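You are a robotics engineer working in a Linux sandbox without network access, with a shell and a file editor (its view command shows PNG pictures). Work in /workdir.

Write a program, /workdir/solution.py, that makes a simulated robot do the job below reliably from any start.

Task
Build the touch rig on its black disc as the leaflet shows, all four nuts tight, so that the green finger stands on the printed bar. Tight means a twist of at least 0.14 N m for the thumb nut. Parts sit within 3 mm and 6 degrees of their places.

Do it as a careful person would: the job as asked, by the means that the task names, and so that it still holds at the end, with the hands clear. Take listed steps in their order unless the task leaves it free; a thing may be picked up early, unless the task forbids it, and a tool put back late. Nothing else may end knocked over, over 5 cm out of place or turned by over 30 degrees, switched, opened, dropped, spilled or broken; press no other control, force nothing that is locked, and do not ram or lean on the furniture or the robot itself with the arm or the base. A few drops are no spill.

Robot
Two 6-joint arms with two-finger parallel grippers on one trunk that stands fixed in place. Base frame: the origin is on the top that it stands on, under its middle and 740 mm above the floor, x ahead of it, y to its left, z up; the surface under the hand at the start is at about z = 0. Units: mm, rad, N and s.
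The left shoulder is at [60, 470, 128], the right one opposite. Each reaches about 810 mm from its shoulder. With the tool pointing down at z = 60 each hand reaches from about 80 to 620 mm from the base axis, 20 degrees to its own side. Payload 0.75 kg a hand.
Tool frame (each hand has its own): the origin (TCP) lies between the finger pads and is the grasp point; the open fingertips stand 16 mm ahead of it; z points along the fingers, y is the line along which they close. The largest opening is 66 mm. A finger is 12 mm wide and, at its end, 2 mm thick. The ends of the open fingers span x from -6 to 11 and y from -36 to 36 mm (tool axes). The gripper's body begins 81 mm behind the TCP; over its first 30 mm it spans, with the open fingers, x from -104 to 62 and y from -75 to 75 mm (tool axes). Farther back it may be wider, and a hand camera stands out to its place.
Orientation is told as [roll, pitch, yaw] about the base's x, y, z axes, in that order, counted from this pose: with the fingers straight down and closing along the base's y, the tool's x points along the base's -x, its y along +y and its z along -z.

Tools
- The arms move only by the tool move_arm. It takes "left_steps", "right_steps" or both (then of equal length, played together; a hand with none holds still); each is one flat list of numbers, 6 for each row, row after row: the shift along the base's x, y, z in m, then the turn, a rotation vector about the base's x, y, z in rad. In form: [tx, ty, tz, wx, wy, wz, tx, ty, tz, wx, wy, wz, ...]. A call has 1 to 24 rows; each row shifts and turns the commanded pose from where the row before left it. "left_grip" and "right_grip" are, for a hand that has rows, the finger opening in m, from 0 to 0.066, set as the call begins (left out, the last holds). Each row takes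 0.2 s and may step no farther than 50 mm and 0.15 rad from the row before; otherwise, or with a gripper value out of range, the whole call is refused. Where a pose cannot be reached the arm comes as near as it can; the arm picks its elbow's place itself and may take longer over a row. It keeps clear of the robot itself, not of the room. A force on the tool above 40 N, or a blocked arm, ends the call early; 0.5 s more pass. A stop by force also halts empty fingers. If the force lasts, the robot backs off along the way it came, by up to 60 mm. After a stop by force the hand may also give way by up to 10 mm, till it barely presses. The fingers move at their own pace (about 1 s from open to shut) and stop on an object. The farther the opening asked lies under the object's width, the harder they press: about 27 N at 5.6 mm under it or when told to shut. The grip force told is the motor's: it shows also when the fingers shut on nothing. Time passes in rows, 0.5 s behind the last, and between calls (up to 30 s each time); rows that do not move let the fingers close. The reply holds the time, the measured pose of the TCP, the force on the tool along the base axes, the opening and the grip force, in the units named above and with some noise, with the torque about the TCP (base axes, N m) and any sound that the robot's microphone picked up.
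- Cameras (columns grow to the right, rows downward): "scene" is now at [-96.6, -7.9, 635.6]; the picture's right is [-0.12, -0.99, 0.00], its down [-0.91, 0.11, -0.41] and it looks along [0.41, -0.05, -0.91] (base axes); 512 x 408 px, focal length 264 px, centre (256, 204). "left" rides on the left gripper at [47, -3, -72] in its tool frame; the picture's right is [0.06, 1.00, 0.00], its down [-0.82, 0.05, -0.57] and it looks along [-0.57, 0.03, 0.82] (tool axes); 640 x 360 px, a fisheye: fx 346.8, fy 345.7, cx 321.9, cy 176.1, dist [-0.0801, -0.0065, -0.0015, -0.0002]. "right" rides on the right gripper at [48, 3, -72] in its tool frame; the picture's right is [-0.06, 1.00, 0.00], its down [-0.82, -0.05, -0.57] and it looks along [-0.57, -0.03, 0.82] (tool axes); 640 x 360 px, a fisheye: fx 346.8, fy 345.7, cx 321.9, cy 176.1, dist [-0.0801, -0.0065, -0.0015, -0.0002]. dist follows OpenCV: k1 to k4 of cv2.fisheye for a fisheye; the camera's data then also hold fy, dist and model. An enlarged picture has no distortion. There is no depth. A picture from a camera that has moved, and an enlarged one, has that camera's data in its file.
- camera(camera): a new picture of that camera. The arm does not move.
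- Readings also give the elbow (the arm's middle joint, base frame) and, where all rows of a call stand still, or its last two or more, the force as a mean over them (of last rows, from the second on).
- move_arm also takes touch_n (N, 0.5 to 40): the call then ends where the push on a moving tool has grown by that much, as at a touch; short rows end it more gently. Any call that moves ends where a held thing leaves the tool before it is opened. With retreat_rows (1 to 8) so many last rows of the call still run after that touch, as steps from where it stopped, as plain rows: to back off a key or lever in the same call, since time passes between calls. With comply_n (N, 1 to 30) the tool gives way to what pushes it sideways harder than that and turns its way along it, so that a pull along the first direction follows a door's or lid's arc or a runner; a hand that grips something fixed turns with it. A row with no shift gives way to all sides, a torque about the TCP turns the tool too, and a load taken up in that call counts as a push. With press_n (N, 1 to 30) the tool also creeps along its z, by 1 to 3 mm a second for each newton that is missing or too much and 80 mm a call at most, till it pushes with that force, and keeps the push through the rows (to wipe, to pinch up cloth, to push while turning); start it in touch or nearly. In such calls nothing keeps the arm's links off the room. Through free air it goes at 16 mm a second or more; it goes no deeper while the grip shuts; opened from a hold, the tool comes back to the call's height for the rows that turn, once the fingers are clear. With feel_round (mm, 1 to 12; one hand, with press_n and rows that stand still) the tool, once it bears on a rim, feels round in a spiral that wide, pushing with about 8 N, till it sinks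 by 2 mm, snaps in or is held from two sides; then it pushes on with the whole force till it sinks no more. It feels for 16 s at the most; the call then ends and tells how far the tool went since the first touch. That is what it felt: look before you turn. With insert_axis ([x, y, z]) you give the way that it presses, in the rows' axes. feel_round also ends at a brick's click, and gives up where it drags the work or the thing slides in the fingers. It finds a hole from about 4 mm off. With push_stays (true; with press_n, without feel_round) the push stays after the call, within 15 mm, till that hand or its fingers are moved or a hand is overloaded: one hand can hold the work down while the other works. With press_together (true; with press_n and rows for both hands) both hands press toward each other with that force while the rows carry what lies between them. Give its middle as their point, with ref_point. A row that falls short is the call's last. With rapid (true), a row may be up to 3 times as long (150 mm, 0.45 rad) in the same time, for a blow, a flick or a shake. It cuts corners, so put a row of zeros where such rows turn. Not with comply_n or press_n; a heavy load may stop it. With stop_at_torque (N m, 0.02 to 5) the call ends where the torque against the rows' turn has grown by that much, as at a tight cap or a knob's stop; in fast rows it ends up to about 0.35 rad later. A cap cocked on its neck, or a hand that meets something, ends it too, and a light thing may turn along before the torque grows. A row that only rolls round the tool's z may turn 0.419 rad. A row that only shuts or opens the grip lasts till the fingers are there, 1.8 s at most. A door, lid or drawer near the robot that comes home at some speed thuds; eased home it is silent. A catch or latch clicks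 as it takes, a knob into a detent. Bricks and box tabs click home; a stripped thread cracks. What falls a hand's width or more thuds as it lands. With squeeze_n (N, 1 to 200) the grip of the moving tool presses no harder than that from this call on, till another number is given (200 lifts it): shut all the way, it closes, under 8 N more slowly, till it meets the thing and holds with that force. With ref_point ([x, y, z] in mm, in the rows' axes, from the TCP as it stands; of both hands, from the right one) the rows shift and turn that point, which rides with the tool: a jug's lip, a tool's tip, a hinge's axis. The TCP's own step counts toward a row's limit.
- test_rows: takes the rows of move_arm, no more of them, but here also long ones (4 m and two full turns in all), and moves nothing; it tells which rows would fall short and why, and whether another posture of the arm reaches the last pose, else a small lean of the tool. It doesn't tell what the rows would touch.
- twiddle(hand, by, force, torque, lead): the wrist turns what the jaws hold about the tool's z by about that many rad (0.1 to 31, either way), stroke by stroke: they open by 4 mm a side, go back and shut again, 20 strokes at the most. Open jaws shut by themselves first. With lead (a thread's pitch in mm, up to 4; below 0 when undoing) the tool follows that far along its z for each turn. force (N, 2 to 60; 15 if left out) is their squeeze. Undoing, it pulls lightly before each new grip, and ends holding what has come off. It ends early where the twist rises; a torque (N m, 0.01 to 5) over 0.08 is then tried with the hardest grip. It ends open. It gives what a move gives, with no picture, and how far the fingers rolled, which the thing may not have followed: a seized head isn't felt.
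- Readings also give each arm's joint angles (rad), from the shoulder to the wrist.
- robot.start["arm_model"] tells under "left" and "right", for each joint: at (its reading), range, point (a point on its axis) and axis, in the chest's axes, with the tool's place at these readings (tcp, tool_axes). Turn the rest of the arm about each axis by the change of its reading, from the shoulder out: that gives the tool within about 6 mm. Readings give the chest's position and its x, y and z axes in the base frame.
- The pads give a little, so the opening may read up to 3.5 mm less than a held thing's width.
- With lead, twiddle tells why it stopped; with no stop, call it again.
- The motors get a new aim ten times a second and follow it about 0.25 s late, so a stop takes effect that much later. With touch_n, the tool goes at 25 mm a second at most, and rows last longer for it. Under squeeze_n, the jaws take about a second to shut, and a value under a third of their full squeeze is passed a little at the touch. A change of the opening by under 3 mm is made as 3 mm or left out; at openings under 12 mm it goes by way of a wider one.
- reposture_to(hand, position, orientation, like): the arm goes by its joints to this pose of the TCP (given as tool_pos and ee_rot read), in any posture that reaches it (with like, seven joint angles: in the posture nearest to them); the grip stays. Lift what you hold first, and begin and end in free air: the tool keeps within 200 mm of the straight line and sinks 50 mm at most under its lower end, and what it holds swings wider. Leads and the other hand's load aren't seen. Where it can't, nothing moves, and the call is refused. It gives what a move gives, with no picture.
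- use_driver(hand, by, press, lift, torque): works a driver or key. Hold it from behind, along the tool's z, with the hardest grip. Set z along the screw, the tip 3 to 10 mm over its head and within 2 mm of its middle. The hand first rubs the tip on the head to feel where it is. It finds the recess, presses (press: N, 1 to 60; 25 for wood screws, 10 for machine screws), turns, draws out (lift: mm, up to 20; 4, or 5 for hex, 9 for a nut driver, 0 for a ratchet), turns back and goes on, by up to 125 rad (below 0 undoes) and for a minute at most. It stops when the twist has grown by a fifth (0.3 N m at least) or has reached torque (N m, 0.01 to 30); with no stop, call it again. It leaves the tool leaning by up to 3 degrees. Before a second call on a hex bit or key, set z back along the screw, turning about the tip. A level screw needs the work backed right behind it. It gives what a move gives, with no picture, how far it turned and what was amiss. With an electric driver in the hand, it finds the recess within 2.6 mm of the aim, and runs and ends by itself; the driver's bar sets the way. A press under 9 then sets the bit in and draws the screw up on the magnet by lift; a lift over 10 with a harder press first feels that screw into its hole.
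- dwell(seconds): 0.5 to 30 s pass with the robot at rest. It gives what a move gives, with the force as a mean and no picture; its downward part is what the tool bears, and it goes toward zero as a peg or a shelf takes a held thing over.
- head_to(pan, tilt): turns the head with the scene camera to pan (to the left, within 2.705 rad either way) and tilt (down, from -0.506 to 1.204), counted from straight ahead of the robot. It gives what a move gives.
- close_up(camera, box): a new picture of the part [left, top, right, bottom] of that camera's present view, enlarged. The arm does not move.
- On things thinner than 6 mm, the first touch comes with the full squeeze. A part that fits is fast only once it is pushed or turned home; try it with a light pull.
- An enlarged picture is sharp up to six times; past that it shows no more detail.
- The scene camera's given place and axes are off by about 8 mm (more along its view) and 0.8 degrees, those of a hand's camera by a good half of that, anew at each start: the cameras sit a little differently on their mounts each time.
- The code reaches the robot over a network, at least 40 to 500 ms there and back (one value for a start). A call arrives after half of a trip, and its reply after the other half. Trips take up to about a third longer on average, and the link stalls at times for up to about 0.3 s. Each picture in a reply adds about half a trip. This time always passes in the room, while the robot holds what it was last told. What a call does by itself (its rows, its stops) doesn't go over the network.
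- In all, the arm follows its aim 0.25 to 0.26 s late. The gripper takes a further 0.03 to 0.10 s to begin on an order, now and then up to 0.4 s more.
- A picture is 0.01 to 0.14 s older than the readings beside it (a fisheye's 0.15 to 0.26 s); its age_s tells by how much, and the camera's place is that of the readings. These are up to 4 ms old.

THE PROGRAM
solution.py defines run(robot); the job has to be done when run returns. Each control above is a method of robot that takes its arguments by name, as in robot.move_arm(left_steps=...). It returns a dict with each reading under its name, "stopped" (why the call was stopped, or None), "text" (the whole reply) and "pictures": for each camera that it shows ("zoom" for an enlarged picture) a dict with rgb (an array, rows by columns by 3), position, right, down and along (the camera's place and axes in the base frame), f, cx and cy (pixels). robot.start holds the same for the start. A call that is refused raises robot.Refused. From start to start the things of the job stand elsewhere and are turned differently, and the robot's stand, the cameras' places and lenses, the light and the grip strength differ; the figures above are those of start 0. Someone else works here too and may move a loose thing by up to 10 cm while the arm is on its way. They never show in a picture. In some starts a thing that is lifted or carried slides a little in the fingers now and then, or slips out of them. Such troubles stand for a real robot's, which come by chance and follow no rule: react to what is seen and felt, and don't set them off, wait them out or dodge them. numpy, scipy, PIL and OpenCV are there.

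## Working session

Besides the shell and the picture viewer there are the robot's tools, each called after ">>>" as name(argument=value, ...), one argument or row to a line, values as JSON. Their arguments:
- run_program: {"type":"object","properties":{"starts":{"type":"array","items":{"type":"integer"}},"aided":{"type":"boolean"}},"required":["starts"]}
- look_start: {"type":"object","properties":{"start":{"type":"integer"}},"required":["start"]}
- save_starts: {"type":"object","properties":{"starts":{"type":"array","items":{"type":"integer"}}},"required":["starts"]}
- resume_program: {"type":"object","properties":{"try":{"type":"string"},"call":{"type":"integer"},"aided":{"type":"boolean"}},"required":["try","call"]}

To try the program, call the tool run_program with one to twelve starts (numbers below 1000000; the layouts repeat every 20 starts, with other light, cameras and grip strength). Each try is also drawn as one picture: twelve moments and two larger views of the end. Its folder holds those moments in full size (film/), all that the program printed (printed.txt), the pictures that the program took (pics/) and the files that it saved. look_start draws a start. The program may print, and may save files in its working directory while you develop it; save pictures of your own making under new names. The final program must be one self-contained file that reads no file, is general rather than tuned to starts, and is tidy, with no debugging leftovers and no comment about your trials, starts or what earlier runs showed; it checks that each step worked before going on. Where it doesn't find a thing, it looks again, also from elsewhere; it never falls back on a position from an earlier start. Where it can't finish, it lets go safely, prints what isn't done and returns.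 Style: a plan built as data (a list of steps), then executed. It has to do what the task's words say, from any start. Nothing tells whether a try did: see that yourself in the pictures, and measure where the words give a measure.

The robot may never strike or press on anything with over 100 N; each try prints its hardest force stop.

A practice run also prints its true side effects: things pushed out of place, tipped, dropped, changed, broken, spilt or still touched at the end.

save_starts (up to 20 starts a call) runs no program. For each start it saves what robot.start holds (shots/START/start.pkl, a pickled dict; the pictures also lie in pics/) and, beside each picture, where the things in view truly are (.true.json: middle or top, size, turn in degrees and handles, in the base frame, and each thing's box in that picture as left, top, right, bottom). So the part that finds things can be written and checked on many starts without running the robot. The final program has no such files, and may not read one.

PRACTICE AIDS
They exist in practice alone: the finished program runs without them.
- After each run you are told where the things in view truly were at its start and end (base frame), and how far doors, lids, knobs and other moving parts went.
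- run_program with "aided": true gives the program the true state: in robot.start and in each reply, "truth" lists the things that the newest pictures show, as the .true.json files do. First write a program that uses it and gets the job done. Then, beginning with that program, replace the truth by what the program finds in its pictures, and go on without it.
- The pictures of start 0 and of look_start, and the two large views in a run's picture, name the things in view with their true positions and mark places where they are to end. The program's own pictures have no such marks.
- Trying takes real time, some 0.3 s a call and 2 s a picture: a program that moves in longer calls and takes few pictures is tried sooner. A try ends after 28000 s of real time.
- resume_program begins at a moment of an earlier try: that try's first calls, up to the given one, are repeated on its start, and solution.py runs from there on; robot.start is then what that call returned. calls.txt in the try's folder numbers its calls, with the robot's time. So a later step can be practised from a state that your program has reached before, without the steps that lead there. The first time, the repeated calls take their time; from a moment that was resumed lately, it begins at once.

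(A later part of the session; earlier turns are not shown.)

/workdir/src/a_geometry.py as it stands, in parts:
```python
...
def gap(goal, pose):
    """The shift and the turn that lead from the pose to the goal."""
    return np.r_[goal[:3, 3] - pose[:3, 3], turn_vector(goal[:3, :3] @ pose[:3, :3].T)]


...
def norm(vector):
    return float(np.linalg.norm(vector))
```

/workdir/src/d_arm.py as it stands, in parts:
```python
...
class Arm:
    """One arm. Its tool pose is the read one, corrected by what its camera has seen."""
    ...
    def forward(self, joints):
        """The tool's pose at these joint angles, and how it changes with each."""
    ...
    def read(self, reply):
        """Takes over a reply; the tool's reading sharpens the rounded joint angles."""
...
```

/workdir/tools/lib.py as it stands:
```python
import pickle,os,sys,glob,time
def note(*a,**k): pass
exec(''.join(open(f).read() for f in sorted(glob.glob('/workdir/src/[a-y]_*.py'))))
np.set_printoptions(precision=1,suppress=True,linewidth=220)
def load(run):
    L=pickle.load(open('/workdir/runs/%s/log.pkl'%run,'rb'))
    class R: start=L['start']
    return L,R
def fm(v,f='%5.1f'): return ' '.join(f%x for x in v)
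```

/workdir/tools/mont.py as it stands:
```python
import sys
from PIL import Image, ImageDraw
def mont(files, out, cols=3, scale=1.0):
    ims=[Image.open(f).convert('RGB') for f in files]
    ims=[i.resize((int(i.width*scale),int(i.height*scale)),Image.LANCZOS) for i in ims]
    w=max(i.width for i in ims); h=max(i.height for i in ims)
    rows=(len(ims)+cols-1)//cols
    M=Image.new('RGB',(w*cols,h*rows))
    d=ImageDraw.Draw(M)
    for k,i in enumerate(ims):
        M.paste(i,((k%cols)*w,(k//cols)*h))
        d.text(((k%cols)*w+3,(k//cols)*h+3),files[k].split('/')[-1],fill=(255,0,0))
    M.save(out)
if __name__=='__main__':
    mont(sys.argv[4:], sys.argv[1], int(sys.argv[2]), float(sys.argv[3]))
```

```bash
cd /workdir; cut -c1-170 runs/022_start2/notes.txt | head -150
```

```text
303 0s STEP 13 load cell cpu=0.49
308 386s look tray A support=0.94 n=1 d=[-0.03 0.25 0.60] r=[-0.24 -0.15 0.39] sd=[0.16 0.18 0.29]
308 386s match load cell support=0.99 d=[-0.00 -0.00 0.01] r=[-0.00 -0.00 -0.00]
312 392s grip opening=25.10 off=[0.46 -1.23 1.35] yaw=0.00 lean=0.00
313 392s look tray A support=0.73 n=5 d=[-4.3 -0.34 1.62] r=[-0.35 0.01 -0.09] sd=[0.35 0.43 0.68]
313 392s match load cell support=0.75 d=[2.27 0.79 -0.00] r=[0.35 -2.08 0.02]
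313 392s match load cell support=0.91 d=[2.46 0.67 0.98] r=[0.72 -0.05 -0.30]
313 392s held at=[0.34 -0.26 31.8] up=[0.48 0.77 -57.3]
316 397s look disc support=0.91 n=1 d=[4.5 0.38 -0.67] r=[0.69 0.12 -0.37] sd=[0.06 0.07 0.04]
316 397s match load cell support=0.92 d=[0.04 -0.02 -0.09] r=[0.08 0.07 -0.15]
316 397s seen d=[5.2 1.12 27.5] r=[1.20 0.30 -0.25] F=[1.60 -4.7 5.7]
318 398s look disc support=0.96 n=1 d=[-0.19 -0.19 -0.74] r=[-0.03 -0.01 -0.02] sd=[0.04 0.05 0.04]
318 398s match load cell support=0.93 d=[-0.01 -0.02 0.04] r=[0.05 0.03 -0.04]
318 398s seen d=[1.52 0.71 14.3] r=[0.94 0.23 0.20] F=[2.60 -6.3 4.7]
321 402s aligned d=[-0.36 -0.26 9.5] r=[0.61 0.16 -0.24] F=[1.30 -4.1 3.0]
322 403s push d=[0.48 0.07 5.0] r=[0.43 0.09 -0.04] F=[2.20 -8.3 4.2]
323 404s push d=[0.72 -0.42 3.3] r=[0.21 0.04 0.11] F=[1.50 -5.0 5.4]
324 405s push d=[0.79 0.29 -0.00] r=[0.17 0.02 0.13] F=[1.50 -4.5 2.10]
325 405s look disc support=0.97 n=1 d=[-0.09 -0.01 -0.11] r=[0.03 -0.07 0.03] sd=[0.03 0.05 0.04]
325 405s match load cell support=0.91 d=[0.04 -0.03 -0.02] r=[0.14 0.22 -0.05]
325 405s seen d=[0.63 0.21 -0.09] r=[0.04 0.16 0.22] F=[1.50 -4.5 2.10]
329 409s look disc support=0.97 n=1 d=[0.24 0.14 -0.08] r=[0.01 0.01 -0.04] sd=[0.06 0.07 0.04]
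329 409s match load cell support=0.99 d=[0.13 0.35 0.00] r=[-0.00 -0.00 0.36]
329 409s PLACED load cell d=[0.13 0.35 0.00] r=[-0.00 -0.00 0.36] F=[-0.70 1.80 -7.4]
329 409s STEP 14 upper plate cpu=3.88
332 417s look tray B support=0.91 n=4 d=[7.7 3.1 3.8] r=[-0.57 -0.88 -1.88] sd=[0.42 0.50 0.21]
336 426s look tray B support=1.00 n=1 d=[3.3 -2.38 -1.89] r=[0.07 0.51 -0.55] sd=[0.10 0.09 0.08]
336 426s match upper plate support=1.00 d=[-0.01 -0.00 0.03] r=[-0.00 0.00 0.01]
342 433s grip opening=57.50 off=[0.20 -0.15 1.55] yaw=90.00 lean=0.00
343 433s look tray B support=0.96 n=1 d=[0.29 -0.06 -0.04] r=[-0.01 -0.15 -0.00] sd=[0.28 0.46 0.28]
343 433s match upper plate support=1.00 d=[-0.47 -0.10 -0.10] r=[0.01 -0.03 -0.01]
343 433s held at=[1.66 0.02 9.8] up=[-0.06 0.10 -57.3]
346 438s look disc support=0.97 n=4 d=[-4.0 1.10 -0.69] r=[0.14 0.23 1.04] sd=[0.47 0.26 0.17]
346 438s match upper plate support=0.96 d=[-0.02 -0.02 0.03] r=[-0.05 0.03 0.01]
346 438s seen d=[-6.5 0.56 18.8] r=[-0.96 0.75 0.52] F=[0.20 1.30 3.9]
348 440s look disc support=0.96 n=1 d=[0.30 0.02 -0.87] r=[0.15 0.09 -0.03] sd=[0.42 0.17 0.17]
348 440s match upper plate support=0.95 d=[0.00 0.00 -0.01] r=[0.02 0.01 -0.00]
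348 440s seen d=[-1.04 -0.16 11.0] r=[-0.26 0.27 0.50] F=[1.90 2.30 4.4]
354 446s aligned d=[0.25 0.45 4.4] r=[0.20 0.03 0.13] F=[-1.50 -1.20 3.3]
355 447s push d=[0.56 0.08 -0.20] r=[0.17 -0.13 0.24] F=[0.60 2.40 3.5]
356 447s look disc support=0.90 n=1 d=[0.37 0.28 0.34] r=[-0.08 0.34 0.05] sd=[0.22 0.15 0.15]
356 447s match upper plate support=0.93 d=[0.00 -0.00 -0.00] r=[0.00 -0.01 0.01]
356 447s seen d=[0.70 0.28 0.18] r=[0.15 0.01 0.25] F=[0.60 2.40 3.5]
360 450s look disc support=0.83 n=1 d=[-0.55 -0.12 -0.74] r=[0.03 -0.10 0.05] sd=[0.14 0.10 0.06]
360 450s match upper plate support=0.97 d=[0.63 -0.02 -0.05] r=[0.00 0.00 0.10]
360 450s PLACED upper plate d=[0.63 -0.02 -0.05] r=[0.00 0.00 0.10] F=[0.20 0.20 -7.2]
360 450s STEP 15 printed bar cpu=8.17
363 454s look tray B support=0.90 n=1 d=[-0.13 0.15 0.43] r=[-0.17 -0.01 0.07] sd=[0.18 0.21 0.16]
363 454s match printed bar support=0.97 d=[0.02 0.06 0.02] r=[0.00 -0.00 0.03]
368 460s grip opening=11.30 off=[0.04 0.46 0.14] yaw=90.00 lean=0.00
369 460s match printed bar support=0.92 d=[0.92 0.13 0.78] r=[0.24 -0.75 -0.22]
369 460s match printed bar support=0.95 d=[0.67 0.10 1.53] r=[0.16 0.45 -0.17]
369 460s held at=[2.30 -0.04 32.4] up=[-0.36 0.23 -57.3]
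372 465s look disc support=0.89 n=1 d=[0.19 -0.10 1.50] r=[0.28 -0.06 -0.08] sd=[0.28 0.27 0.09]
372 465s match printed bar support=0.90 d=[-0.01 0.01 -0.10] r=[-0.05 -0.19 0.03]
372 465s seen d=[-1.76 -1.07 14.9] r=[-0.49 0.25 -0.29] F=[-0.80 -0.40 3.0]
374 467s look disc support=0.91 n=1 d=[-0.04 -0.33 -1.12] r=[-0.09 0.02 -0.04] sd=[0.18 0.20 0.07]
374 467s match printed bar support=0.94 d=[0.03 -0.00 0.04] r=[-0.03 0.08 0.00]
374 467s seen d=[-0.69 -0.54 6.5] r=[-0.33 0.22 -0.12] F=[0.70 2.70 4.8]
381 474s aligned d=[0.63 -0.40 0.17] r=[-0.03 0.01 -0.29] F=[-0.20 -4.1 3.4]
382 474s look disc support=0.89 n=1 d=[0.22 0.14 -0.28] r=[0.02 -0.03 0.05] sd=[0.16 0.17 0.07]
382 474s match printed bar support=0.94 d=[-0.00 -0.00 0.01] r=[0.04 0.02 0.04]
382 474s seen d=[0.88 -0.25 -0.11] r=[-0.03 -0.06 -0.28] F=[-0.20 -4.1 3.4]
386 477s look disc support=0.85 n=1 d=[-0.49 0.12 -0.30] r=[-0.08 0.07 0.10] sd=[0.21 0.22 0.08]
386 477s match printed bar support=0.98 d=[-0.68 0.35 -0.01] r=[-0.00 -0.00 -0.19]
386 477s PLACED printed bar d=[-0.68 0.35 -0.01] r=[-0.00 -0.00 -0.19] F=[-0.50 0.30 -6.5]
386 477s STEP 16 locating pin cpu=10.42
390 485s look tray B support=0.83 n=1 d=[0.48 1.52 1.98] r=[-0.75 -0.61 -0.16] sd=[0.28 0.22 0.28]
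390 485s match locating pin support=0.93 d=[-0.03 -0.04 -0.00] r=[0.07 -0.01 0.00]
396 491s grip opening=10.60 off=[-0.09 0.04 1.76] yaw=0.00 lean=0.00
397 491s look tray B support=0.86 n=1 d=[0.73 -0.31 0.56] r=[-0.01 -0.40 -0.19] sd=[0.19 0.24 0.22]
397 491s match locating pin support=0.94 d=[0.01 -0.32 -0.06] r=[0.01 0.32 0.00]
397 491s held at=[2.90 -0.29 33.2] up=[-0.13 0.74 -57.3]
400 497s look disc support=0.94 n=1 d=[0.15 0.14 -0.63] r=[0.10 0.28 0.47] sd=[0.10 0.11 0.17]
400 497s match locating pin support=0.91 d=[-0.36 -0.05 0.01] r=[-0.01 -1.70 0.00]
400 497s seen d=[1.17 -1.94 30.0] r=[-0.43 -1.46 0.37] F=[1.50 2.70 4.6]
402 499s look disc support=0.96 n=1 d=[0.01 -0.48 -1.00] r=[-0.05 -0.10 -0.03] sd=[0.10 0.11 0.16]
402 499s match locating pin support=0.89 d=[0.00 -0.02 -0.00] r=[-0.00 0.02 0.00]
402 499s seen d=[-0.92 -0.39 21.3] r=[-0.32 -0.02 -0.15] F=[0.00 -0.60 2.90]
408 504s aligned d=[-0.16 -0.55 14.1] r=[-0.35 0.08 -0.13] F=[-0.80 -6.5 0.80]
409 505s push d=[0.13 1.45 9.0] r=[0.19 0.01 -0.20] F=[1.00 2.30 4.5]
410 506s push d=[-0.23 2.47 4.7] r=[0.64 0.04 -0.19] F=[3.1 6.9 9.1]
411 507s push d=[-0.44 3.0 3.6] r=[0.83 0.01 -0.16] F=[2.30 5.8 10.4]
412 508s push d=[-0.42 3.3 3.4] r=[0.90 -0.01 -0.16] F=[0.90 1.20 8.5]
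413 509s push d=[-0.06 6.6 1.64] r=[1.78 -0.09 -0.24] F=[2.90 8.3 13.3]
414 510s push d=[-0.05 6.6 1.73] r=[1.79 -0.10 -0.24] F=[-1.00 -0.50 6.8]
415 510s push d=[0.15 9.5 0.75] r=[2.66 -0.19 -0.33] F=[4.3 12.2 13.9]
416 510s look disc support=0.37 n=5 d=[-0.64 -1.03 0.08] r=[0.08 -0.48 0.17] sd=[0.16 0.33 0.47]
416 510s FAILED Traceback (most recent call last):
  File "solution.py", line 1156, in run
    do_step(bench, step)
    ~~~~~~~^^^^^^^^^^^^^
  File "solution.py", line 1068, in do_step
    step.action(bench, arm, step)
    ~~~~~~~~~~~^^^^^^^^^^^^^^^^^^
  File "solution.py", line 1031, in fit_part
    insert(bench, arm, step)
    ~~~~~~^^^^^^^^^^^^^^^^^^
  File "solution.py", line 956, in insert
    check()
    ~~~~~^^
  File "solution.py", line 923, in check
    if not bench.find_held(bench.look(arm, 'disc'), arm):
                           ~~~~~~~~~~^^^^^^^^^^^^^
  File "solution.py", line 726, in look
    raise Trouble(f'the {station} is not where it was')
<run_path>.Trouble: the disc is not where it was
```

View /workdir/runs/022_start2/film.png

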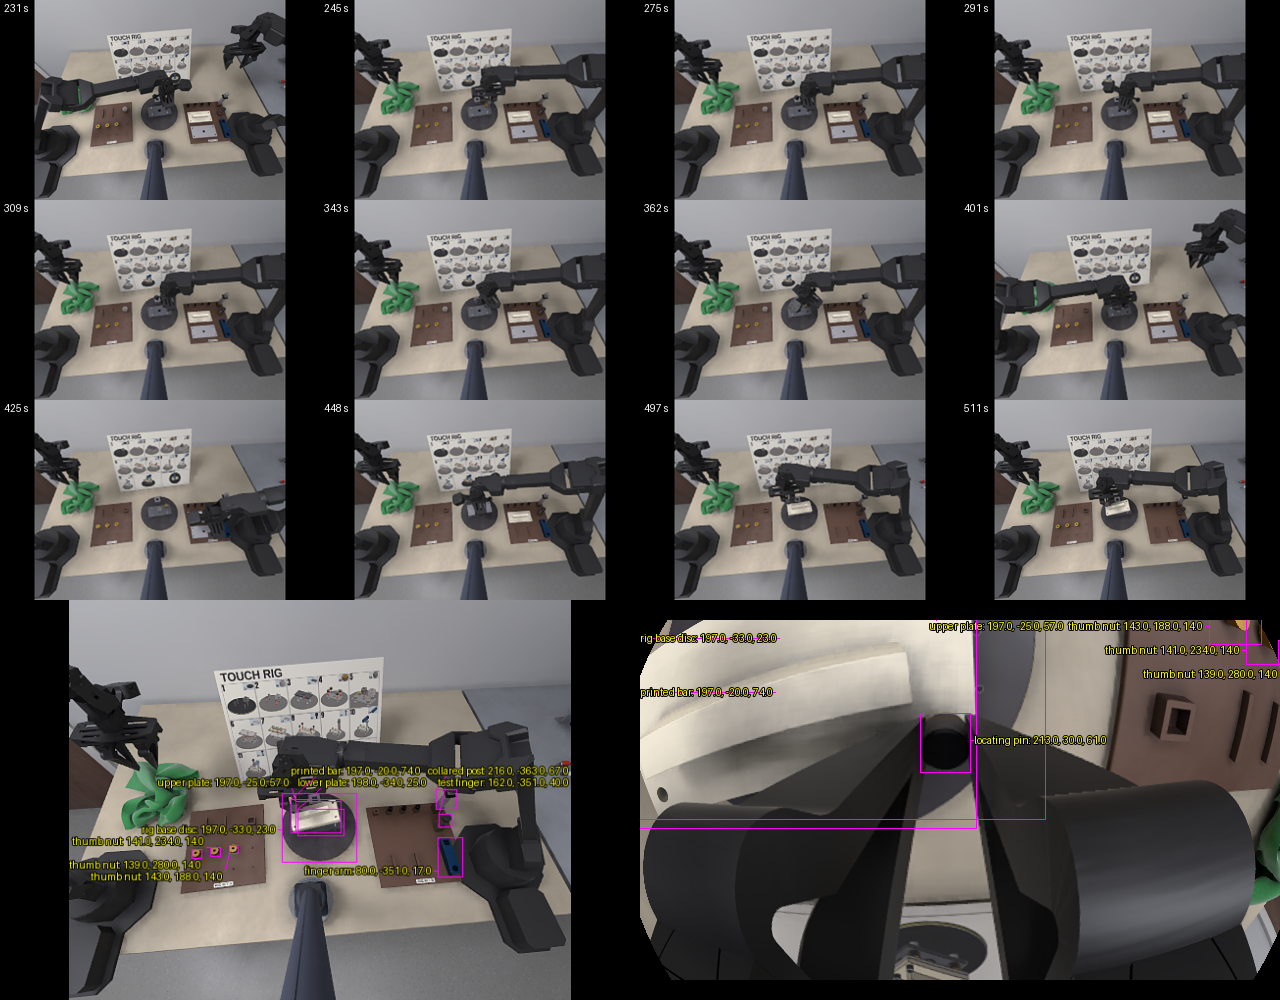

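```bash
cd /workdir && cat tools/mv.py; python3 tools/mv.py 022_start2 right 340 416 2>&1 | cut -c1-200 | tail -62; ls pics | head -30
```

```text
exec(open('/workdir/tools/lib.py').read())
L,R=load(sys.argv[1]); h=sys.argv[2]; a=Arm(R,h); C=a.tool.copy(); lo,hi=int(sys.argv[3]),int(sys.argv[4])
for c in L['calls']:
    if c[0] not in('move_arm','twiddle'): continue
    q0=a.joints; T0=a.tool; a.read(c[3]); rows=np.reshape(c[2].get(h+'_steps',[]),(-1,6))
    for r in rows: C=about(C[:3,3],r*np.repeat([1000,1],3))@C
    if lo<=c[1]<=hi and (len(rows) or c[0]=='twiddle'):
        qc=a.backward(C,a.joints); J=a.forward(a.joints)[1]; tau=J.T@np.r_[a.force/1000,c[3][h+'_ft_torque']]
        print('%3d %2d'%(c[1],len(rows)),'cmd',fm(rows.sum(0)[:3]*1000,'%6.1f'),'got',fm(gap(a.tool,T0)[:3],'%6.1f'),'| dq',fm((a.joints-q0)[[0,1,2,4]]*1e3,'%4.0f'),'| lead',fm((qc-a.joints)[[0,1,2,4]]*1e3,'%4.0f'),'| tau',fm(tau[[0,1,2,4]]))
340  1 cmd   -1.3    0.4   -0.2 got   -1.6   -0.5   -1.5 | dq    2    5    1   -2 | lead  -18   72   20  -62 | tau   0.1  -0.8  -0.3   0.6
341  1 cmd    0.9    0.7   -0.0 got    0.5    1.1   -0.2 | dq   -2    1   -1   -5 | lead  -17   71   20  -60 | tau   0.1  -0.9  -0.8   0.3
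342  1 cmd    0.0    0.0    0.0 got    0.0    0.0   -0.1 | dq    0    0    1   -1 | lead  -17   71   20  -59 | tau   0.0  -1.4  -2.3  -0.2
344  3 cmd    0.1    7.6   23.9 got    0.2    1.1   16.2 | dq   -0  -51  -21   59 | lead  -17   45   10  -52 | tau  -0.0   2.1   2.2  -0.2
345 15 cmd  122.4  201.6   28.7 got  120.7  207.9   35.2 | dq -240  632 -986  388 | lead   -9   33   14  -14 | tau   0.1  -1.6  -1.2   0.0
347  2 cmd    6.2   -1.0   -5.9 got    5.3   -0.9   -7.1 | dq  -10    2   22  -37 | lead   -9   31   13  -14 | tau  -0.6  -1.9  -1.8  -0.3
349  1 cmd    0.7   -0.1   -4.4 got    1.5   -0.3   -4.1 | dq   -2    1   13  -21 | lead   -8   34    8   -8 | tau   0.5  -1.9  -1.8  -0.2
350  1 cmd   -0.5    0.3   -0.0 got    0.2   -0.3   -0.8 | dq    0    0    2   -3 | lead   -6   34    6   -6 | tau  -0.1  -1.0  -0.4   0.4
351  1 cmd   -0.6    0.8   -0.0 got   -0.6   -0.0   -1.3 | dq    3    3    0   -0 | lead   -8   32    6   -9 | tau  -0.2  -0.2   1.0   1.0
352  1 cmd   -0.1    0.6    0.0 got   -0.1    0.2   -0.2 | dq   -0    1   -0   -0 | lead   -9   31    6  -11 | tau   0.1  -0.4   0.5   0.7
353  1 cmd    0.1    0.4    0.0 got   -0.7    0.3    0.3 | dq   -2   -0   -0    0 | lead   -8   32    6  -13 | tau   0.1  -0.3   1.2   1.2
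354  1 cmd    1.2    0.0   -0.1 got    1.1    0.7   -0.4 | dq   -0    1   -0   -5 | lead   -7   30    6  -10 | tau   0.4  -1.1  -0.1   0.6
355  1 cmd   -0.5   -1.2   -7.4 got    0.3   -0.3   -4.7 | dq    0    5    8  -14 | lead   -7   37    6   -7 | tau   0.1  -1.5  -1.5  -0.2
357  1 cmd    1.5    3.0    9.4 got    0.1    0.0    0.0 | dq   -0    0   -0   -0 | lead   -8   19    0   -8 | tau   0.3   0.8   1.6   0.7
358  1 cmd    0.0    0.0    0.0 got    0.3    0.1    0.1 | dq    0   -0   -0   -0 | lead   -8   19    1   -8 | tau  -0.1   0.7   1.2   0.6
359  4 cmd    0.5    2.3   34.9 got    1.5    2.2   24.3 | dq   -2  -22  -50   69 | lead   -6   -6    5   -5 | tau  -0.1   3.0   1.7  -0.3
361 12 cmd  -50.8 -214.9  -22.2 got  -50.1 -211.8    1.2 | dq  -78 -668  865 -197 | lead  -13   63   25  -44 | tau   0.1  -1.2  -1.5   0.2
364  4 cmd   -0.1    0.9  -23.4 got    0.6    1.0  -23.9 | dq    1   59   37  -89 | lead  -10   68   20  -44 | tau  -0.1  -1.2  -1.3   0.2
365  1 cmd    0.3    1.4   -4.0 got    0.4    1.5   -3.7 | dq    1   13    2  -16 | lead  -10   70   19  -44 | tau  -0.3  -1.4  -1.5   0.2
366  3 cmd    0.1   -0.5  -14.1 got   -0.4    0.3  -14.0 | dq    2   37   21  -54 | lead  -13   71   19  -48 | tau   0.0  -1.3  -1.6   0.0
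367  1 cmd    0.7   -0.2   -2.9 got    0.7   -0.6   -2.9 | dq   -3    7    5  -12 | lead  -11   72   18  -50 | tau   0.1  -1.4  -1.5   0.2
368  1 cmd    0.0    0.0    0.0 got    0.0    0.0   -0.2 | dq    0    0    1   -1 | lead  -11   72   18  -49 | tau   0.0  -1.4  -0.9   0.3
370  3 cmd    2.7    7.2   21.1 got    0.3    1.9   11.3 | dq    4  -31  -16   33 | lead  -15   41    7  -37 | tau  -0.1   2.0   2.1  -0.2
371 14 cmd   43.3  200.3   43.9 got   45.0  204.6   50.0 | dq   74  565 -946  404 | lead   -9   32   12   -7 | tau   0.3  -1.3  -0.6   0.2
373  2 cmd    2.5    0.2   -7.6 got    1.2    0.9   -7.3 | dq   -2    7   14  -26 | lead  -10   31   15  -12 | tau   0.1  -2.0  -1.9  -0.2
375  1 cmd    0.5    0.2   -4.5 got    1.0   -0.6   -5.8 | dq   -2    3   16  -22 | lead   -9   31   11   -9 | tau  -0.0  -1.3  -1.0  -0.0
376  1 cmd   -0.3    0.7   -0.0 got    0.4    0.4   -0.7 | dq   -0    2   -0   -2 | lead   -7   29   11  -10 | tau  -0.2  -2.6  -2.3  -0.3
377  1 cmd   -0.5    0.4   -0.0 got    0.1    0.0   -0.1 | dq   -0    0   -0   -0 | lead   -5   29   11  -11 | tau   0.2  -3.1  -2.9  -0.5
378  1 cmd   -0.6    0.4   -0.0 got    0.0    0.1   -0.0 | dq   -0   -0    1   -1 | lead   -4   29   11  -11 | tau   0.1  -2.4  -1.9  -0.2
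379  1 cmd   -0.6    0.3   -0.0 got    0.0    0.0    0.1 | dq   -0   -0   -0    0 | lead   -2   29   11  -11 | tau  -0.2  -2.0  -1.8  -0.2
380  1 cmd   -0.6    0.3   -0.0 got   -0.1    0.0    0.0 | dq    0   -0   -0   -0 | lead   -1   29   11  -12 | tau  -0.6  -2.9  -2.7  -0.4
381  1 cmd   -0.6    0.3    0.0 got   -0.1   -0.0    0.0 | dq    0   -0    0   -0 | lead    0   30   10  -12 | tau  -0.4  -1.3   0.3   0.9
383  1 cmd    1.0    2.1    8.3 got   -1.7    0.7    0.0 | dq    4    0   -0   -0 | lead   -5   15    4  -10 | tau  -0.1   0.6   0.4   0.3
384  1 cmd    0.0    0.0    0.0 got   -0.2    0.3    0.2 | dq    1   -0    0   -1 | lead   -6   16    4   -9 | tau  -0.2   1.0   1.3   0.7
385  4 cmd   -1.2    2.3   38.0 got   -0.5    4.3   27.9 | dq    4  -16  -72   82 | lead   -6  -14   16   -9 | tau   0.3   2.7   1.6  -0.3
387 24 cmd   20.8 -167.6   -0.7 got   20.5 -166.0   13.5 | dq -203 -458  580  -96 | lead  -30  -24   73  -92 | tau   0.5   0.0  -3.5  -2.2
388  4 cmd    0.4   -1.5  -54.8 got   -0.6   -0.9  -46.5 | dq    1   63   95 -156 | lead  -32   16   62  -94 | tau  -0.1  -1.3  -1.3   0.1
391  4 cmd    2.5   -0.3  -22.4 got    3.0   -1.0  -22.0 | dq  -29   26   54 -106 | lead  -32   25   57  -97 | tau   0.3  -1.5  -1.7  -0.0
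392  1 cmd    0.5    1.6   -4.3 got    0.6    1.8   -3.6 | dq   -0   10    2  -17 | lead  -34   28   57  -97 | tau   0.5  -1.6  -1.6   0.0
393  2 cmd    0.0   -0.4  -10.7 got   -0.8   -1.3  -11.1 | dq    0   18   22  -39 | lead  -37   35   49  -93 | tau   0.4  -1.7  -2.0  -0.2
394  1 cmd    1.0    1.1   -1.7 got    1.2   -0.0   -2.7 | dq   -5    8    0   -7 | lead  -35   32   48  -95 | tau   0.5  -0.4   0.3   0.7
395  1 cmd   -0.4    1.2   -0.0 got    0.2    1.3   -0.5 | dq   -3    1    2   -9 | lead  -29   32   46  -90 | tau   0.2  -1.0  -0.3   0.5
396  1 cmd    0.0    0.0    0.0 got    0.0    0.1   -0.1 | dq   -2    0   -0   -0 | lead  -28   32   46  -90 | tau   0.5  -1.9  -1.6   0.2
398  5 cmd    3.3    5.4   34.9 got    1.6    3.0   23.2 | dq   -1  -41  -40   73 | lead  -29   -7   46  -82 | tau  -0.4   2.2   1.9  -0.2
399 15 cmd   -8.4  204.6   36.1 got   -5.8  207.2   46.2 | dq  227  555 -1003  465 | lead  -15  -16   91  -97 | tau  -0.3  -2.1  -1.8  -0.3
401  2 cmd    0.5    1.3   -6.9 got   -1.1    2.2   -7.7 | dq   -7   15    2  -11 | lead  -19  -19   97 -102 | tau  -0.1  -1.2  -0.5   0.4
403  1 cmd    0.7    0.1   -3.7 got    1.1    0.9   -3.4 | dq   -2    2    9  -16 | lead  -19  -20   99 -101 | tau  -0.2  -2.1  -1.7  -0.2
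404  1 cmd   -0.1   -0.6   -0.3 got    0.3   -1.0   -1.9 | dq   -2    0    6   -3 | lead  -17  -20   94  -97 | tau   0.4  -2.3  -2.2  -0.6
405  1 cmd   -0.2    0.7   -0.0 got    0.1    0.1   -0.3 | dq   -1    1   -1    0 | lead  -15  -21   94 -100 | tau   0.2  -1.5  -0.7   0.4
406  1 cmd   -0.3    0.4   -0.0 got    0.7   -0.5   -1.5 | dq    1    2    1   -0 | lead  -13  -23   94 -102 | tau  -0.3   1.1   3.9   2.6
407  1 cmd   -1.8    1.1    0.1 got   -0.8    0.3    0.0 | dq    1    0   -0   -0 | lead  -13  -24   95 -104 | tau  -0.4   0.1   1.3   1.2
408  1 cmd   -0.2    0.5    0.0 got   -0.5    0.2   -0.1 | dq    1    0   -0   -0 | lead  -14  -24   94 -106 | tau  -0.5  -0.1   1.5   1.4
409  1 cmd    0.0   -0.2   -7.9 got    0.4    1.7   -5.1 | dq   -0    3   13  -25 | lead  -14  -20   98 -103 | tau  -0.1  -2.1  -1.6  -0.2
410  2 cmd    0.5    0.4   -5.7 got   -0.2    0.8   -4.3 | dq   -0   -0   15  -22 | lead  -14  -15   93  -99 | tau  -0.4  -4.6  -4.3  -1.2
411  1 cmd    0.3    0.1   -3.9 got   -0.2    0.5   -1.1 | dq    1   -0    4   -7 | lead  -14  -11   97 -105 | tau  -0.2  -5.2  -4.3  -0.8
412  1 cmd    0.3    0.1   -0.0 got    0.0    0.2   -0.1 | dq    0    0    0   -2 | lead  -15  -12   97 -106 | tau  -0.2  -4.1  -2.6   0.0
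413  1 cmd    0.0    1.6   -2.0 got    0.5    2.8   -1.8 | dq   -0    0    6  -21 | lead  -15  -11   97 -100 | tau  -0.1  -6.8  -5.8  -1.4
414  1 cmd    0.1   -1.2    2.0 got    0.0    0.0    0.1 | dq   -0   -0   -0    0 | lead  -15  -12   92  -87 | tau   0.4  -3.8  -2.1  -0.2
415  1 cmd    0.5    4.0   -2.1 got    0.3    2.4   -1.0 | dq    0   -2    6  -20 | lead  -15  -10   93  -97 | tau  -0.2  -7.2  -7.0  -2.1
```

```bash
cd /workdir && ls runs/022_start2/pics | tail -12; python3 tools/mont.py /tmp/m.png 3 0.8 runs/022_start2/o0313.jpg runs/022_start2/o0348.jpg runs/022_start2/o0360.jpg runs/022_start2/o0374.jpg runs/022_start2/o0386.jpg runs/022_start2/o0402.jpg
```

```text
431_zoom.json
431_zoom.png
435_zoom.json
435_zoom.png
442_zoom.json
442_zoom.png
446_zoom.json
446_zoom.png
448_zoom.json
448_zoom.png
462_zoom.json
462_zoom.png
```

View /tmp/m.png

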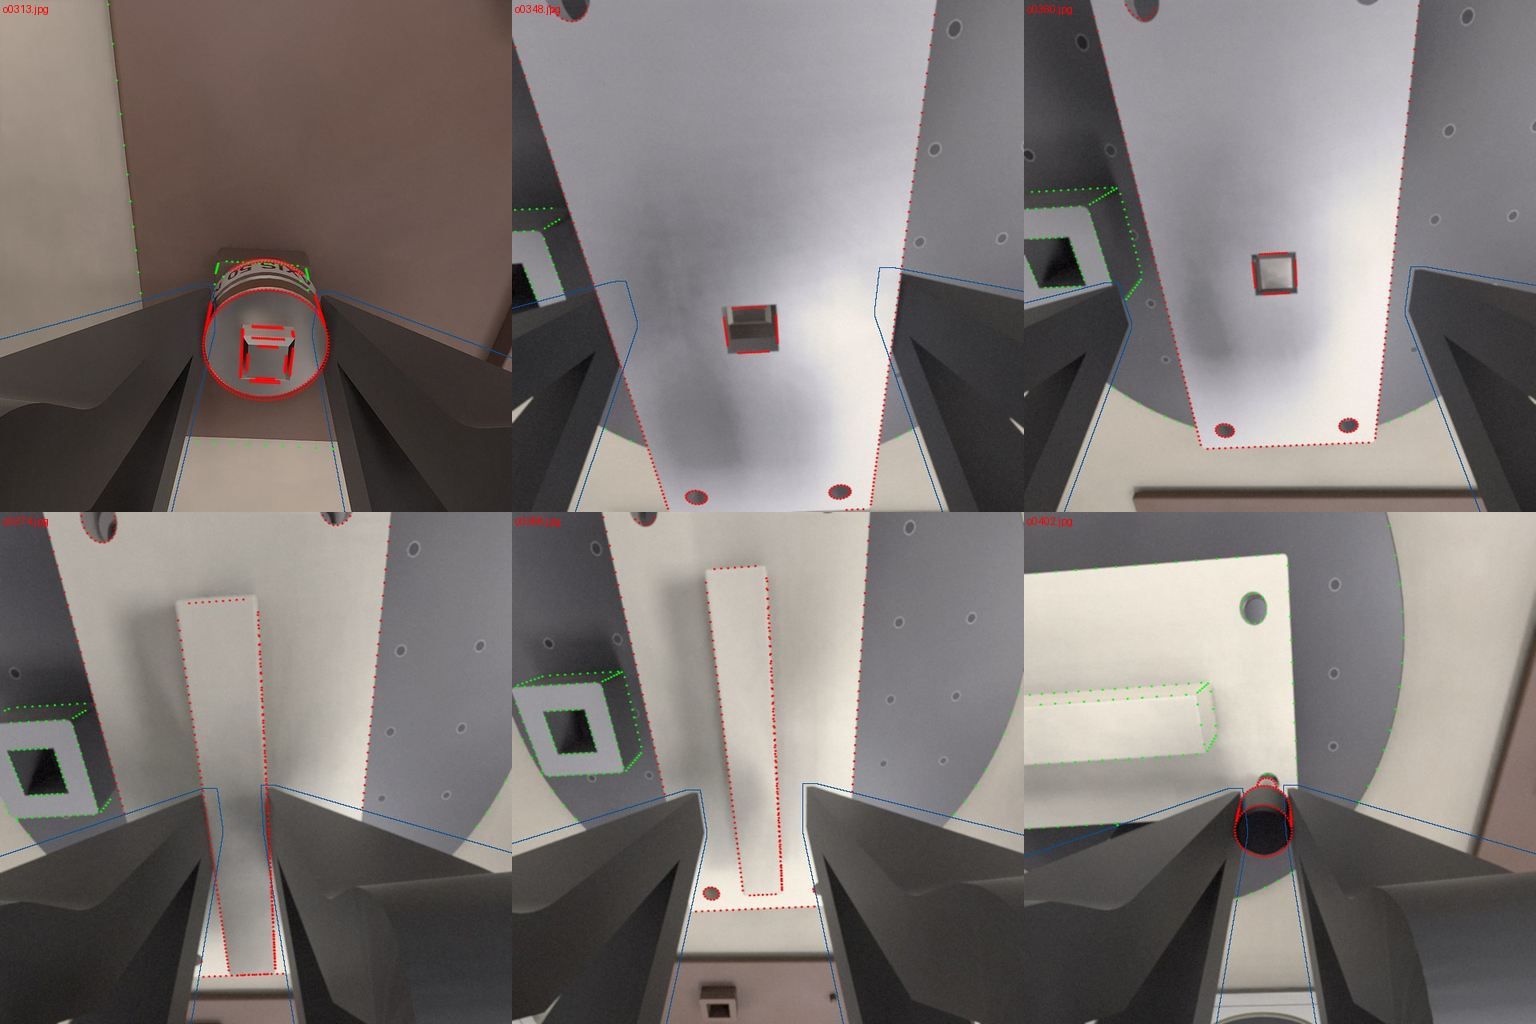

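```bash
cd /workdir && python3 - <<'E'
import cv2,numpy as np,glob
a=[cv2.resize(cv2.imread('runs/022_start2/pics/%d_zoom.png'%n)[300:400,255:355],None,fx=5,fy=5,interpolation=cv2.INTER_CUBIC) for n in (446,448)]
cv2.imwrite('/tmp/m.png',np.hstack(a))
print(glob.glob('runs/00[2-5]*/pics/*zoom.png')[:30])
E
```

```text
['runs/003_start0/pics/011_zoom.png', 'runs/003_start0/pics/004_zoom.png', 'runs/003_start0/pics/008_zoom.png', 'runs/003_start0/pics/005_zoom.png', 'runs/003_start0/pics/012_zoom.png', 'runs/003_start0/pics/007_zoom.png', 'runs/003_start0/pics/009_zoom.png', 'runs/003_start0/pics/020_zoom.png', 'runs/003_start0/pics/016_zoom.png', 'runs/003_start0/pics/006_zoom.png', 'runs/003_start0/pics/010_zoom.png', 'runs/003_start0/pics/013_zoom.png', 'runs/003_start0/pics/017_zoom.png', 'runs/003_start0/pics/019_zoom.png', 'runs/003_start0/pics/015_zoom.png', 'runs/004_start0/pics/057_zoom.png', 'runs/004_start0/pics/044_zoom.png', 'runs/004_start0/pics/023_zoom.png', 'runs/004_start0/pics/091_zoom.png', 'runs/004_start0/pics/071_zoom.png', 'runs/004_start0/pics/061_zoom.png', 'runs/004_start0/pics/108_zoom.png', 'runs/004_start0/pics/051_zoom.png', 'runs/004_start0/pics/040_zoom.png', 'runs/004_start0/pics/102_zoom.png', 'runs/004_start0/pics/068_zoom.png', 'runs/004_start0/pics/037_zoom.png', 'runs/004_start0/pics/064_zoom.png', 'runs/004_start0/pics/081_zoom.png', 'runs/004_start0/pics/098_zoom.png']
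```

View /tmp/m.png

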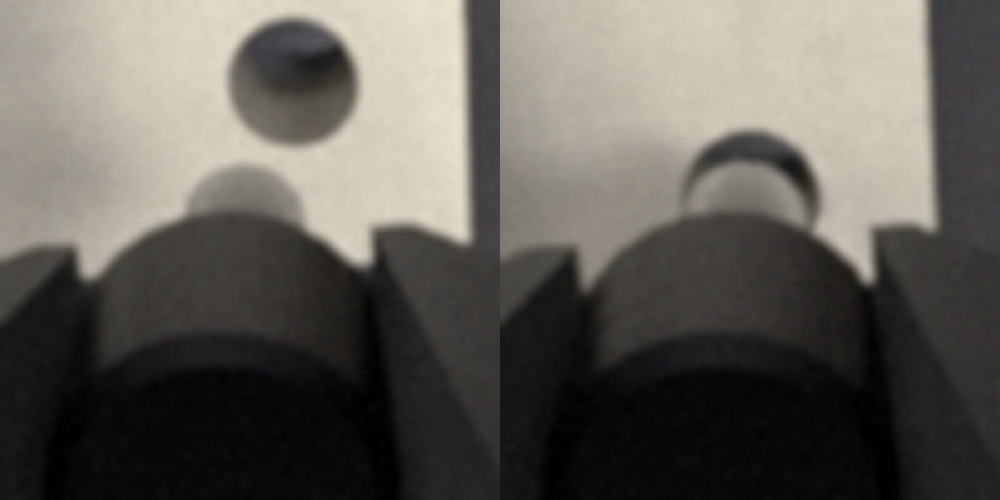

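```bash
cd /workdir && cat > tools/ac.py <<'E'
exec(open('/workdir/tools/lib.py').read())
D=[]
for run in sys.argv[1:]:
  L,R=load(run)
  for h in ('left','right'):
    a=Arm(R,h)
    for c in L['calls']:
        if c[0]!='move_arm': continue
        q0=a.joints; T0=a.tool; a.read(c[3]); rows=np.reshape(c[2].get(h+'_steps',[]),(-1,6))
        if not len(rows): continue
        cmd=rows.sum(0)*np.repeat([1000,1],3); J=a.forward((a.joints+q0)/2)[1]
        ok=not c[3]['stopped'] and 'press_n' not in c[2] and a.force[2]<8.5 and norm(cmd[3:])<0.06 and norm(cmd[:3])<30 and norm(cmd)>0
        D.append(np.r_[ok,len(rows),cmd,gap(a.tool,T0),np.linalg.solve(J,cmd)*1e3,(a.joints-q0)*1e3,c[1]])
D=np.array(D); np.save('/tmp/D.npy',D)
ok=D[:,0]>0; C=D[:,14:20]; Q=D[:,20:26]; E=Q-C
np.set_printoptions(precision=2)
for j in (0,3,4,5):
    print('joint',j+1)
    for lo,hi in ((0,1),(1,2),(2,3),(3,5),(5,8),(8,15),(15,200)):
        m=ok&(abs(C[:,j])>=lo)&(abs(C[:,j])<hi)
        if m.sum()>3: s=np.sign(C[m,j]); print('  |c| %d-%d n=%d cmd %.1f got %.1f sd %.1f stuck %.2f'%(lo,hi,m.sum(),(C[m,j]*s).mean(),(Q[m,j]*s).mean(),(E[m,j]*s).std(),(abs(Q[m,j])<.5).mean()))
    m=ok[3:]&ok[2:-1]&ok[1:-2]
    X=np.c_[E[2:-1,j],E[1:-2,j]][m]; y=E[3:,j][m]; b=np.linalg.lstsq(X,y,rcond=None)[0]; print('  AR',b,y.std(),(y-X@b).std(),m.sum())
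E
python3 tools/ac.py 020_start0 020_start1 020_start2 021_start2 022_start2
```

```text
joint 1
  |c| 0-1 n=224 cmd 0.3 got 0.2 sd 1.2 stuck 0.70
  |c| 1-2 n=91 cmd 1.5 got 0.6 sd 1.6 stuck 0.53
  |c| 2-3 n=37 cmd 2.5 got 1.6 sd 2.0 stuck 0.30
  |c| 3-5 n=23 cmd 3.9 got 3.0 sd 3.0 stuck 0.26
  |c| 5-8 n=15 cmd 6.5 got 4.7 sd 2.6 stuck 0.07
  |c| 8-15 n=16 cmd 11.2 got 6.9 sd 5.4 stuck 0.06
  |c| 15-200 n=12 cmd 29.5 got 24.8 sd 3.9 stuck 0.00
  AR [ 0.2  -0.18] 1.5031547617105774 1.4184689264812957 294
joint 4
  |c| 0-1 n=182 cmd 0.4 got 0.4 sd 1.7 stuck 0.68
  |c| 1-2 n=72 cmd 1.5 got 1.0 sd 2.3 stuck 0.54
  |c| 2-3 n=36 cmd 2.4 got 2.0 sd 3.2 stuck 0.25
  |c| 3-5 n=34 cmd 3.8 got 3.9 sd 3.8 stuck 0.24
  |c| 5-8 n=39 cmd 6.5 got 4.4 sd 4.1 stuck 0.28
  |c| 8-15 n=36 cmd 10.6 got 8.7 sd 5.5 stuck 0.08
  |c| 15-200 n=19 cmd 32.9 got 27.6 sd 3.9 stuck 0.00
  AR [ 0.09 -0.37] 2.863046387616966 2.6055878112596775 294
joint 5
  |c| 0-1 n=36 cmd 0.4 got 0.6 sd 2.7 stuck 0.50
  |c| 1-2 n=24 cmd 1.7 got 0.2 sd 3.9 stuck 0.33
  |c| 2-3 n=42 cmd 2.5 got 1.4 sd 2.7 stuck 0.40
  |c| 3-5 n=52 cmd 3.9 got 3.2 sd 4.0 stuck 0.13
  |c| 5-8 n=43 cmd 6.3 got 4.7 sd 4.8 stuck 0.21
  |c| 8-15 n=74 cmd 11.3 got 11.1 sd 5.9 stuck 0.04
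  |c| 15-200 n=147 cmd 41.1 got 38.6 sd 6.1 stuck 0.01
  AR [-0.18 -0.25] 4.993520360661714 4.785770623204494 294
joint 6
  |c| 0-1 n=165 cmd 0.3 got 0.5 sd 2.6 stuck 0.72
  |c| 1-2 n=56 cmd 1.4 got 0.7 sd 3.9 stuck 0.36
  |c| 2-3 n=32 cmd 2.4 got 1.8 sd 3.2 stuck 0.41
  |c| 3-5 n=48 cmd 3.8 got 2.6 sd 4.4 stuck 0.35
  |c| 5-8 n=45 cmd 6.4 got 4.4 sd 5.4 stuck 0.22
  |c| 8-15 n=24 cmd 11.2 got 9.9 sd 5.6 stuck 0.08
  |c| 15-200 n=48 cmd 35.5 got 31.6 sd 8.5 stuck 0.02
  AR [ 0.08 -0.23] 3.540188252631461 3.3815104586822624 294
```

```bash
cd /workdir && cat > /tmp/q.py <<'E'
import numpy as np
D=np.load('/tmp/D.npy'); ok=D[:,0]>0; C=D[:,14:20]; Q=D[:,20:26]
segs=[];cur=[]
for i in range(len(D)):
    if ok[i]: cur.append(i)
    else:
        if len(cur)>=13: segs.append(cur)
        cur=[]
print(len(segs))
for s in segs[:12:2]:
    print('call',D[s[0],-1],'rows',D[s,1].astype(int))
    for j in (0,3,5,1,2,4):
        print('  j%d'%(j+1),' '.join('%3.0f/%-3.0f'%(a,b) for a,b in zip(C[s,j],Q[s,j])))
E
python3 /tmp/q.py
```

```text
8
call 66.0 rows [2 1 2 1 1 1 1 1 1 1 1 1 1 1]
  j1  -5/-2    2/0    -4/-1   -2/-2   -1/1    -1/0    -1/-0   -1/1    -2/-0   -2/-2    0/-1    1/2    -1/0     2/0  
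  j4  11/7    -2/0     6/7     4/7    -5/-1   -1/-0   -0/-0   -0/-2    2/0     2/7    -7/0    -0/-5    0/-0   -1/0  
  j6  -8/-3    3/0    -6/-2  -13/-16   2/0     1/-1    1/3    -2/-0   -1/0    -2/-0   -1/-2   -1/-1    0/-0   -0/-4 
  j2  30/6     1/3   -16/3   -33/-19   0/-6    0/-1    0/-0    0/0     0/-0    0/-0   43/17   13/15    9/6   -14/2  
  j3 -19/-11   1/-5  -34/-31  60/43   11/14   10/4     8/2     7/1     5/12   -0/1   -22/-11   0/-1    0/0     3/-1 
  j5  21/13  -16/4    71/49  -42/-49  -2/-7  -11/-3   -9/-1   -9/-2   -6/-18   3/-1    5/8    -6/-6   -4/-2    2/1  
call 21.0 rows [2 1 2 1 2 1 1 2 2 2 1 2 2 2]
  j1 -15/-14  -2/-3    1/-1    2/0     0/-0   -0/2     0/-0    0/-0   -0/0     0/0     0/0     0/-0   -0/-0   -0/0  
  j4  14/7     7/8    -1/4    -2/-2   -1/-0    0/-2   -1/1     0/-0   -0/0     0/-0    0/-0   -0/0     0/0     0/-1 
  j6 -32/-26  -9/-14   4/-2   -0/0    -0/-0   -0/0     0/-0   -0/-0   -0/0    -0/-0   -0/0    -0/0    -0/-0   -0/0  
  j2  -3/1     6/2     6/1     5/6     6/2     2/2     2/1     0/1     1/1     1/3     3/5     5/-0   -0/2     2/2  
  j3  33/34    5/7    10/17    0/2     1/8     2/2     2/4     5/2     3/2     2/1     1/-0    1/6     6/2     3/0  
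  j5 -38/-36 -14/-16 -15/-23 -13/-12  -6/-8  -13/-5   -3/-6   -5/-4   -4/-3   -3/-1   -3/-4   -3/-7   -7/-5   -5/-1 
call 129.0 rows [2 1 1 1 1 1 1 1 1 1 1 1 1 1 1]
  j1   1/-1    1/-1    2/0     2/-0    2/1     1/2    -1/-0   -0/-0   -0/0    -0/-0   -0/-0    0/0     0/0    -0/-0   -1/-0 
  j4   4/6    -0/0    -0/0    -1/0    -1/-0   -0/-0   -0/-0   -0/-1    1/-0    1/0     0/2    -0/0    -0/0     0/0    -0/-0 
  j6   7/0     4/5    -0/0    -1/-0   -0/-0   -0/-2    1/-0   -0/-3   -1/-0   -0/1     1/0    -0/-0   -0/0    -2/0    -1/0  
  j2   9/17    1/3    -0/-0    0/2     0/0    -0/0    10/12    9/9     8/8     8/9     8/5     7/8    -0/0     9/3   -18/1  
  j3  12/1    16/13    0/7     0/-1    0/0    -0/0    12/-0    5/4     6/8     8/4     6/10    8/7     2/1    -3/3   -10/-2 
  j5 -33/-18 -27/-29   7/-4   -4/3    -4/-9    7/4   -23/-8  -12/-10 -12/-16 -16/-11 -13/-19 -16/-16  -5/-1    1/-6    6/4  
call 115.0 rows [1 1 1 1 1 1 2 2 1 2 2 2 1 1 1 1 1 1 1]
  j1  -1/-2   -0/0    -0/-1    0/-2    1/0     1/-0   -0/1     0/0     0/0     0/1     0/0     0/-0   -0/0     0/0     0/0     0/0     0/0     0/0    -1/1  
  j4   9/10    1/0     0/-0    1/5    -7/-0   -2/-2   -1/-2   -0/-0    0/-1    1/1     0/-0    0/-0    0/-0    0/0     0/0     0/-0    0/0    -0/0    -2/-3 
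  j6   3/-0    1/-0    1/0     1/0     0/0     0/-0   -0/-0   -0/-0   -0/0     0/0    -0/-0   -0/-0   -0/0    -0/-0   -0/0    -0/-0    0/0    -0/0    -1/-0 
  j2  -0/1    -0/4    -0/0     0/1    -0/0     6/0     3/4     4/2     6/2     2/3     3/3     3/7     7/7     7/5     5/1     1/5    -2/1     4/0   -23/0  
  j3  19/17   18/10    1/7     0/2     0/0    16/16   11/6     6/12    0/8     0/1     0/1     0/-1    0/0     0/0     0/1     0/0    -0/-0    0/1     7/0  
  j5 -35/-36 -23/-16   3/-3   -8/-6   -2/-5  -20/-21 -16/-12 -11/-18 -10/-14 -14/-6   -4/-2   -3/-2   -3/-3   -4/-4   -4/-3   -5/-3    3/0    -4/-2    5/-0 
```

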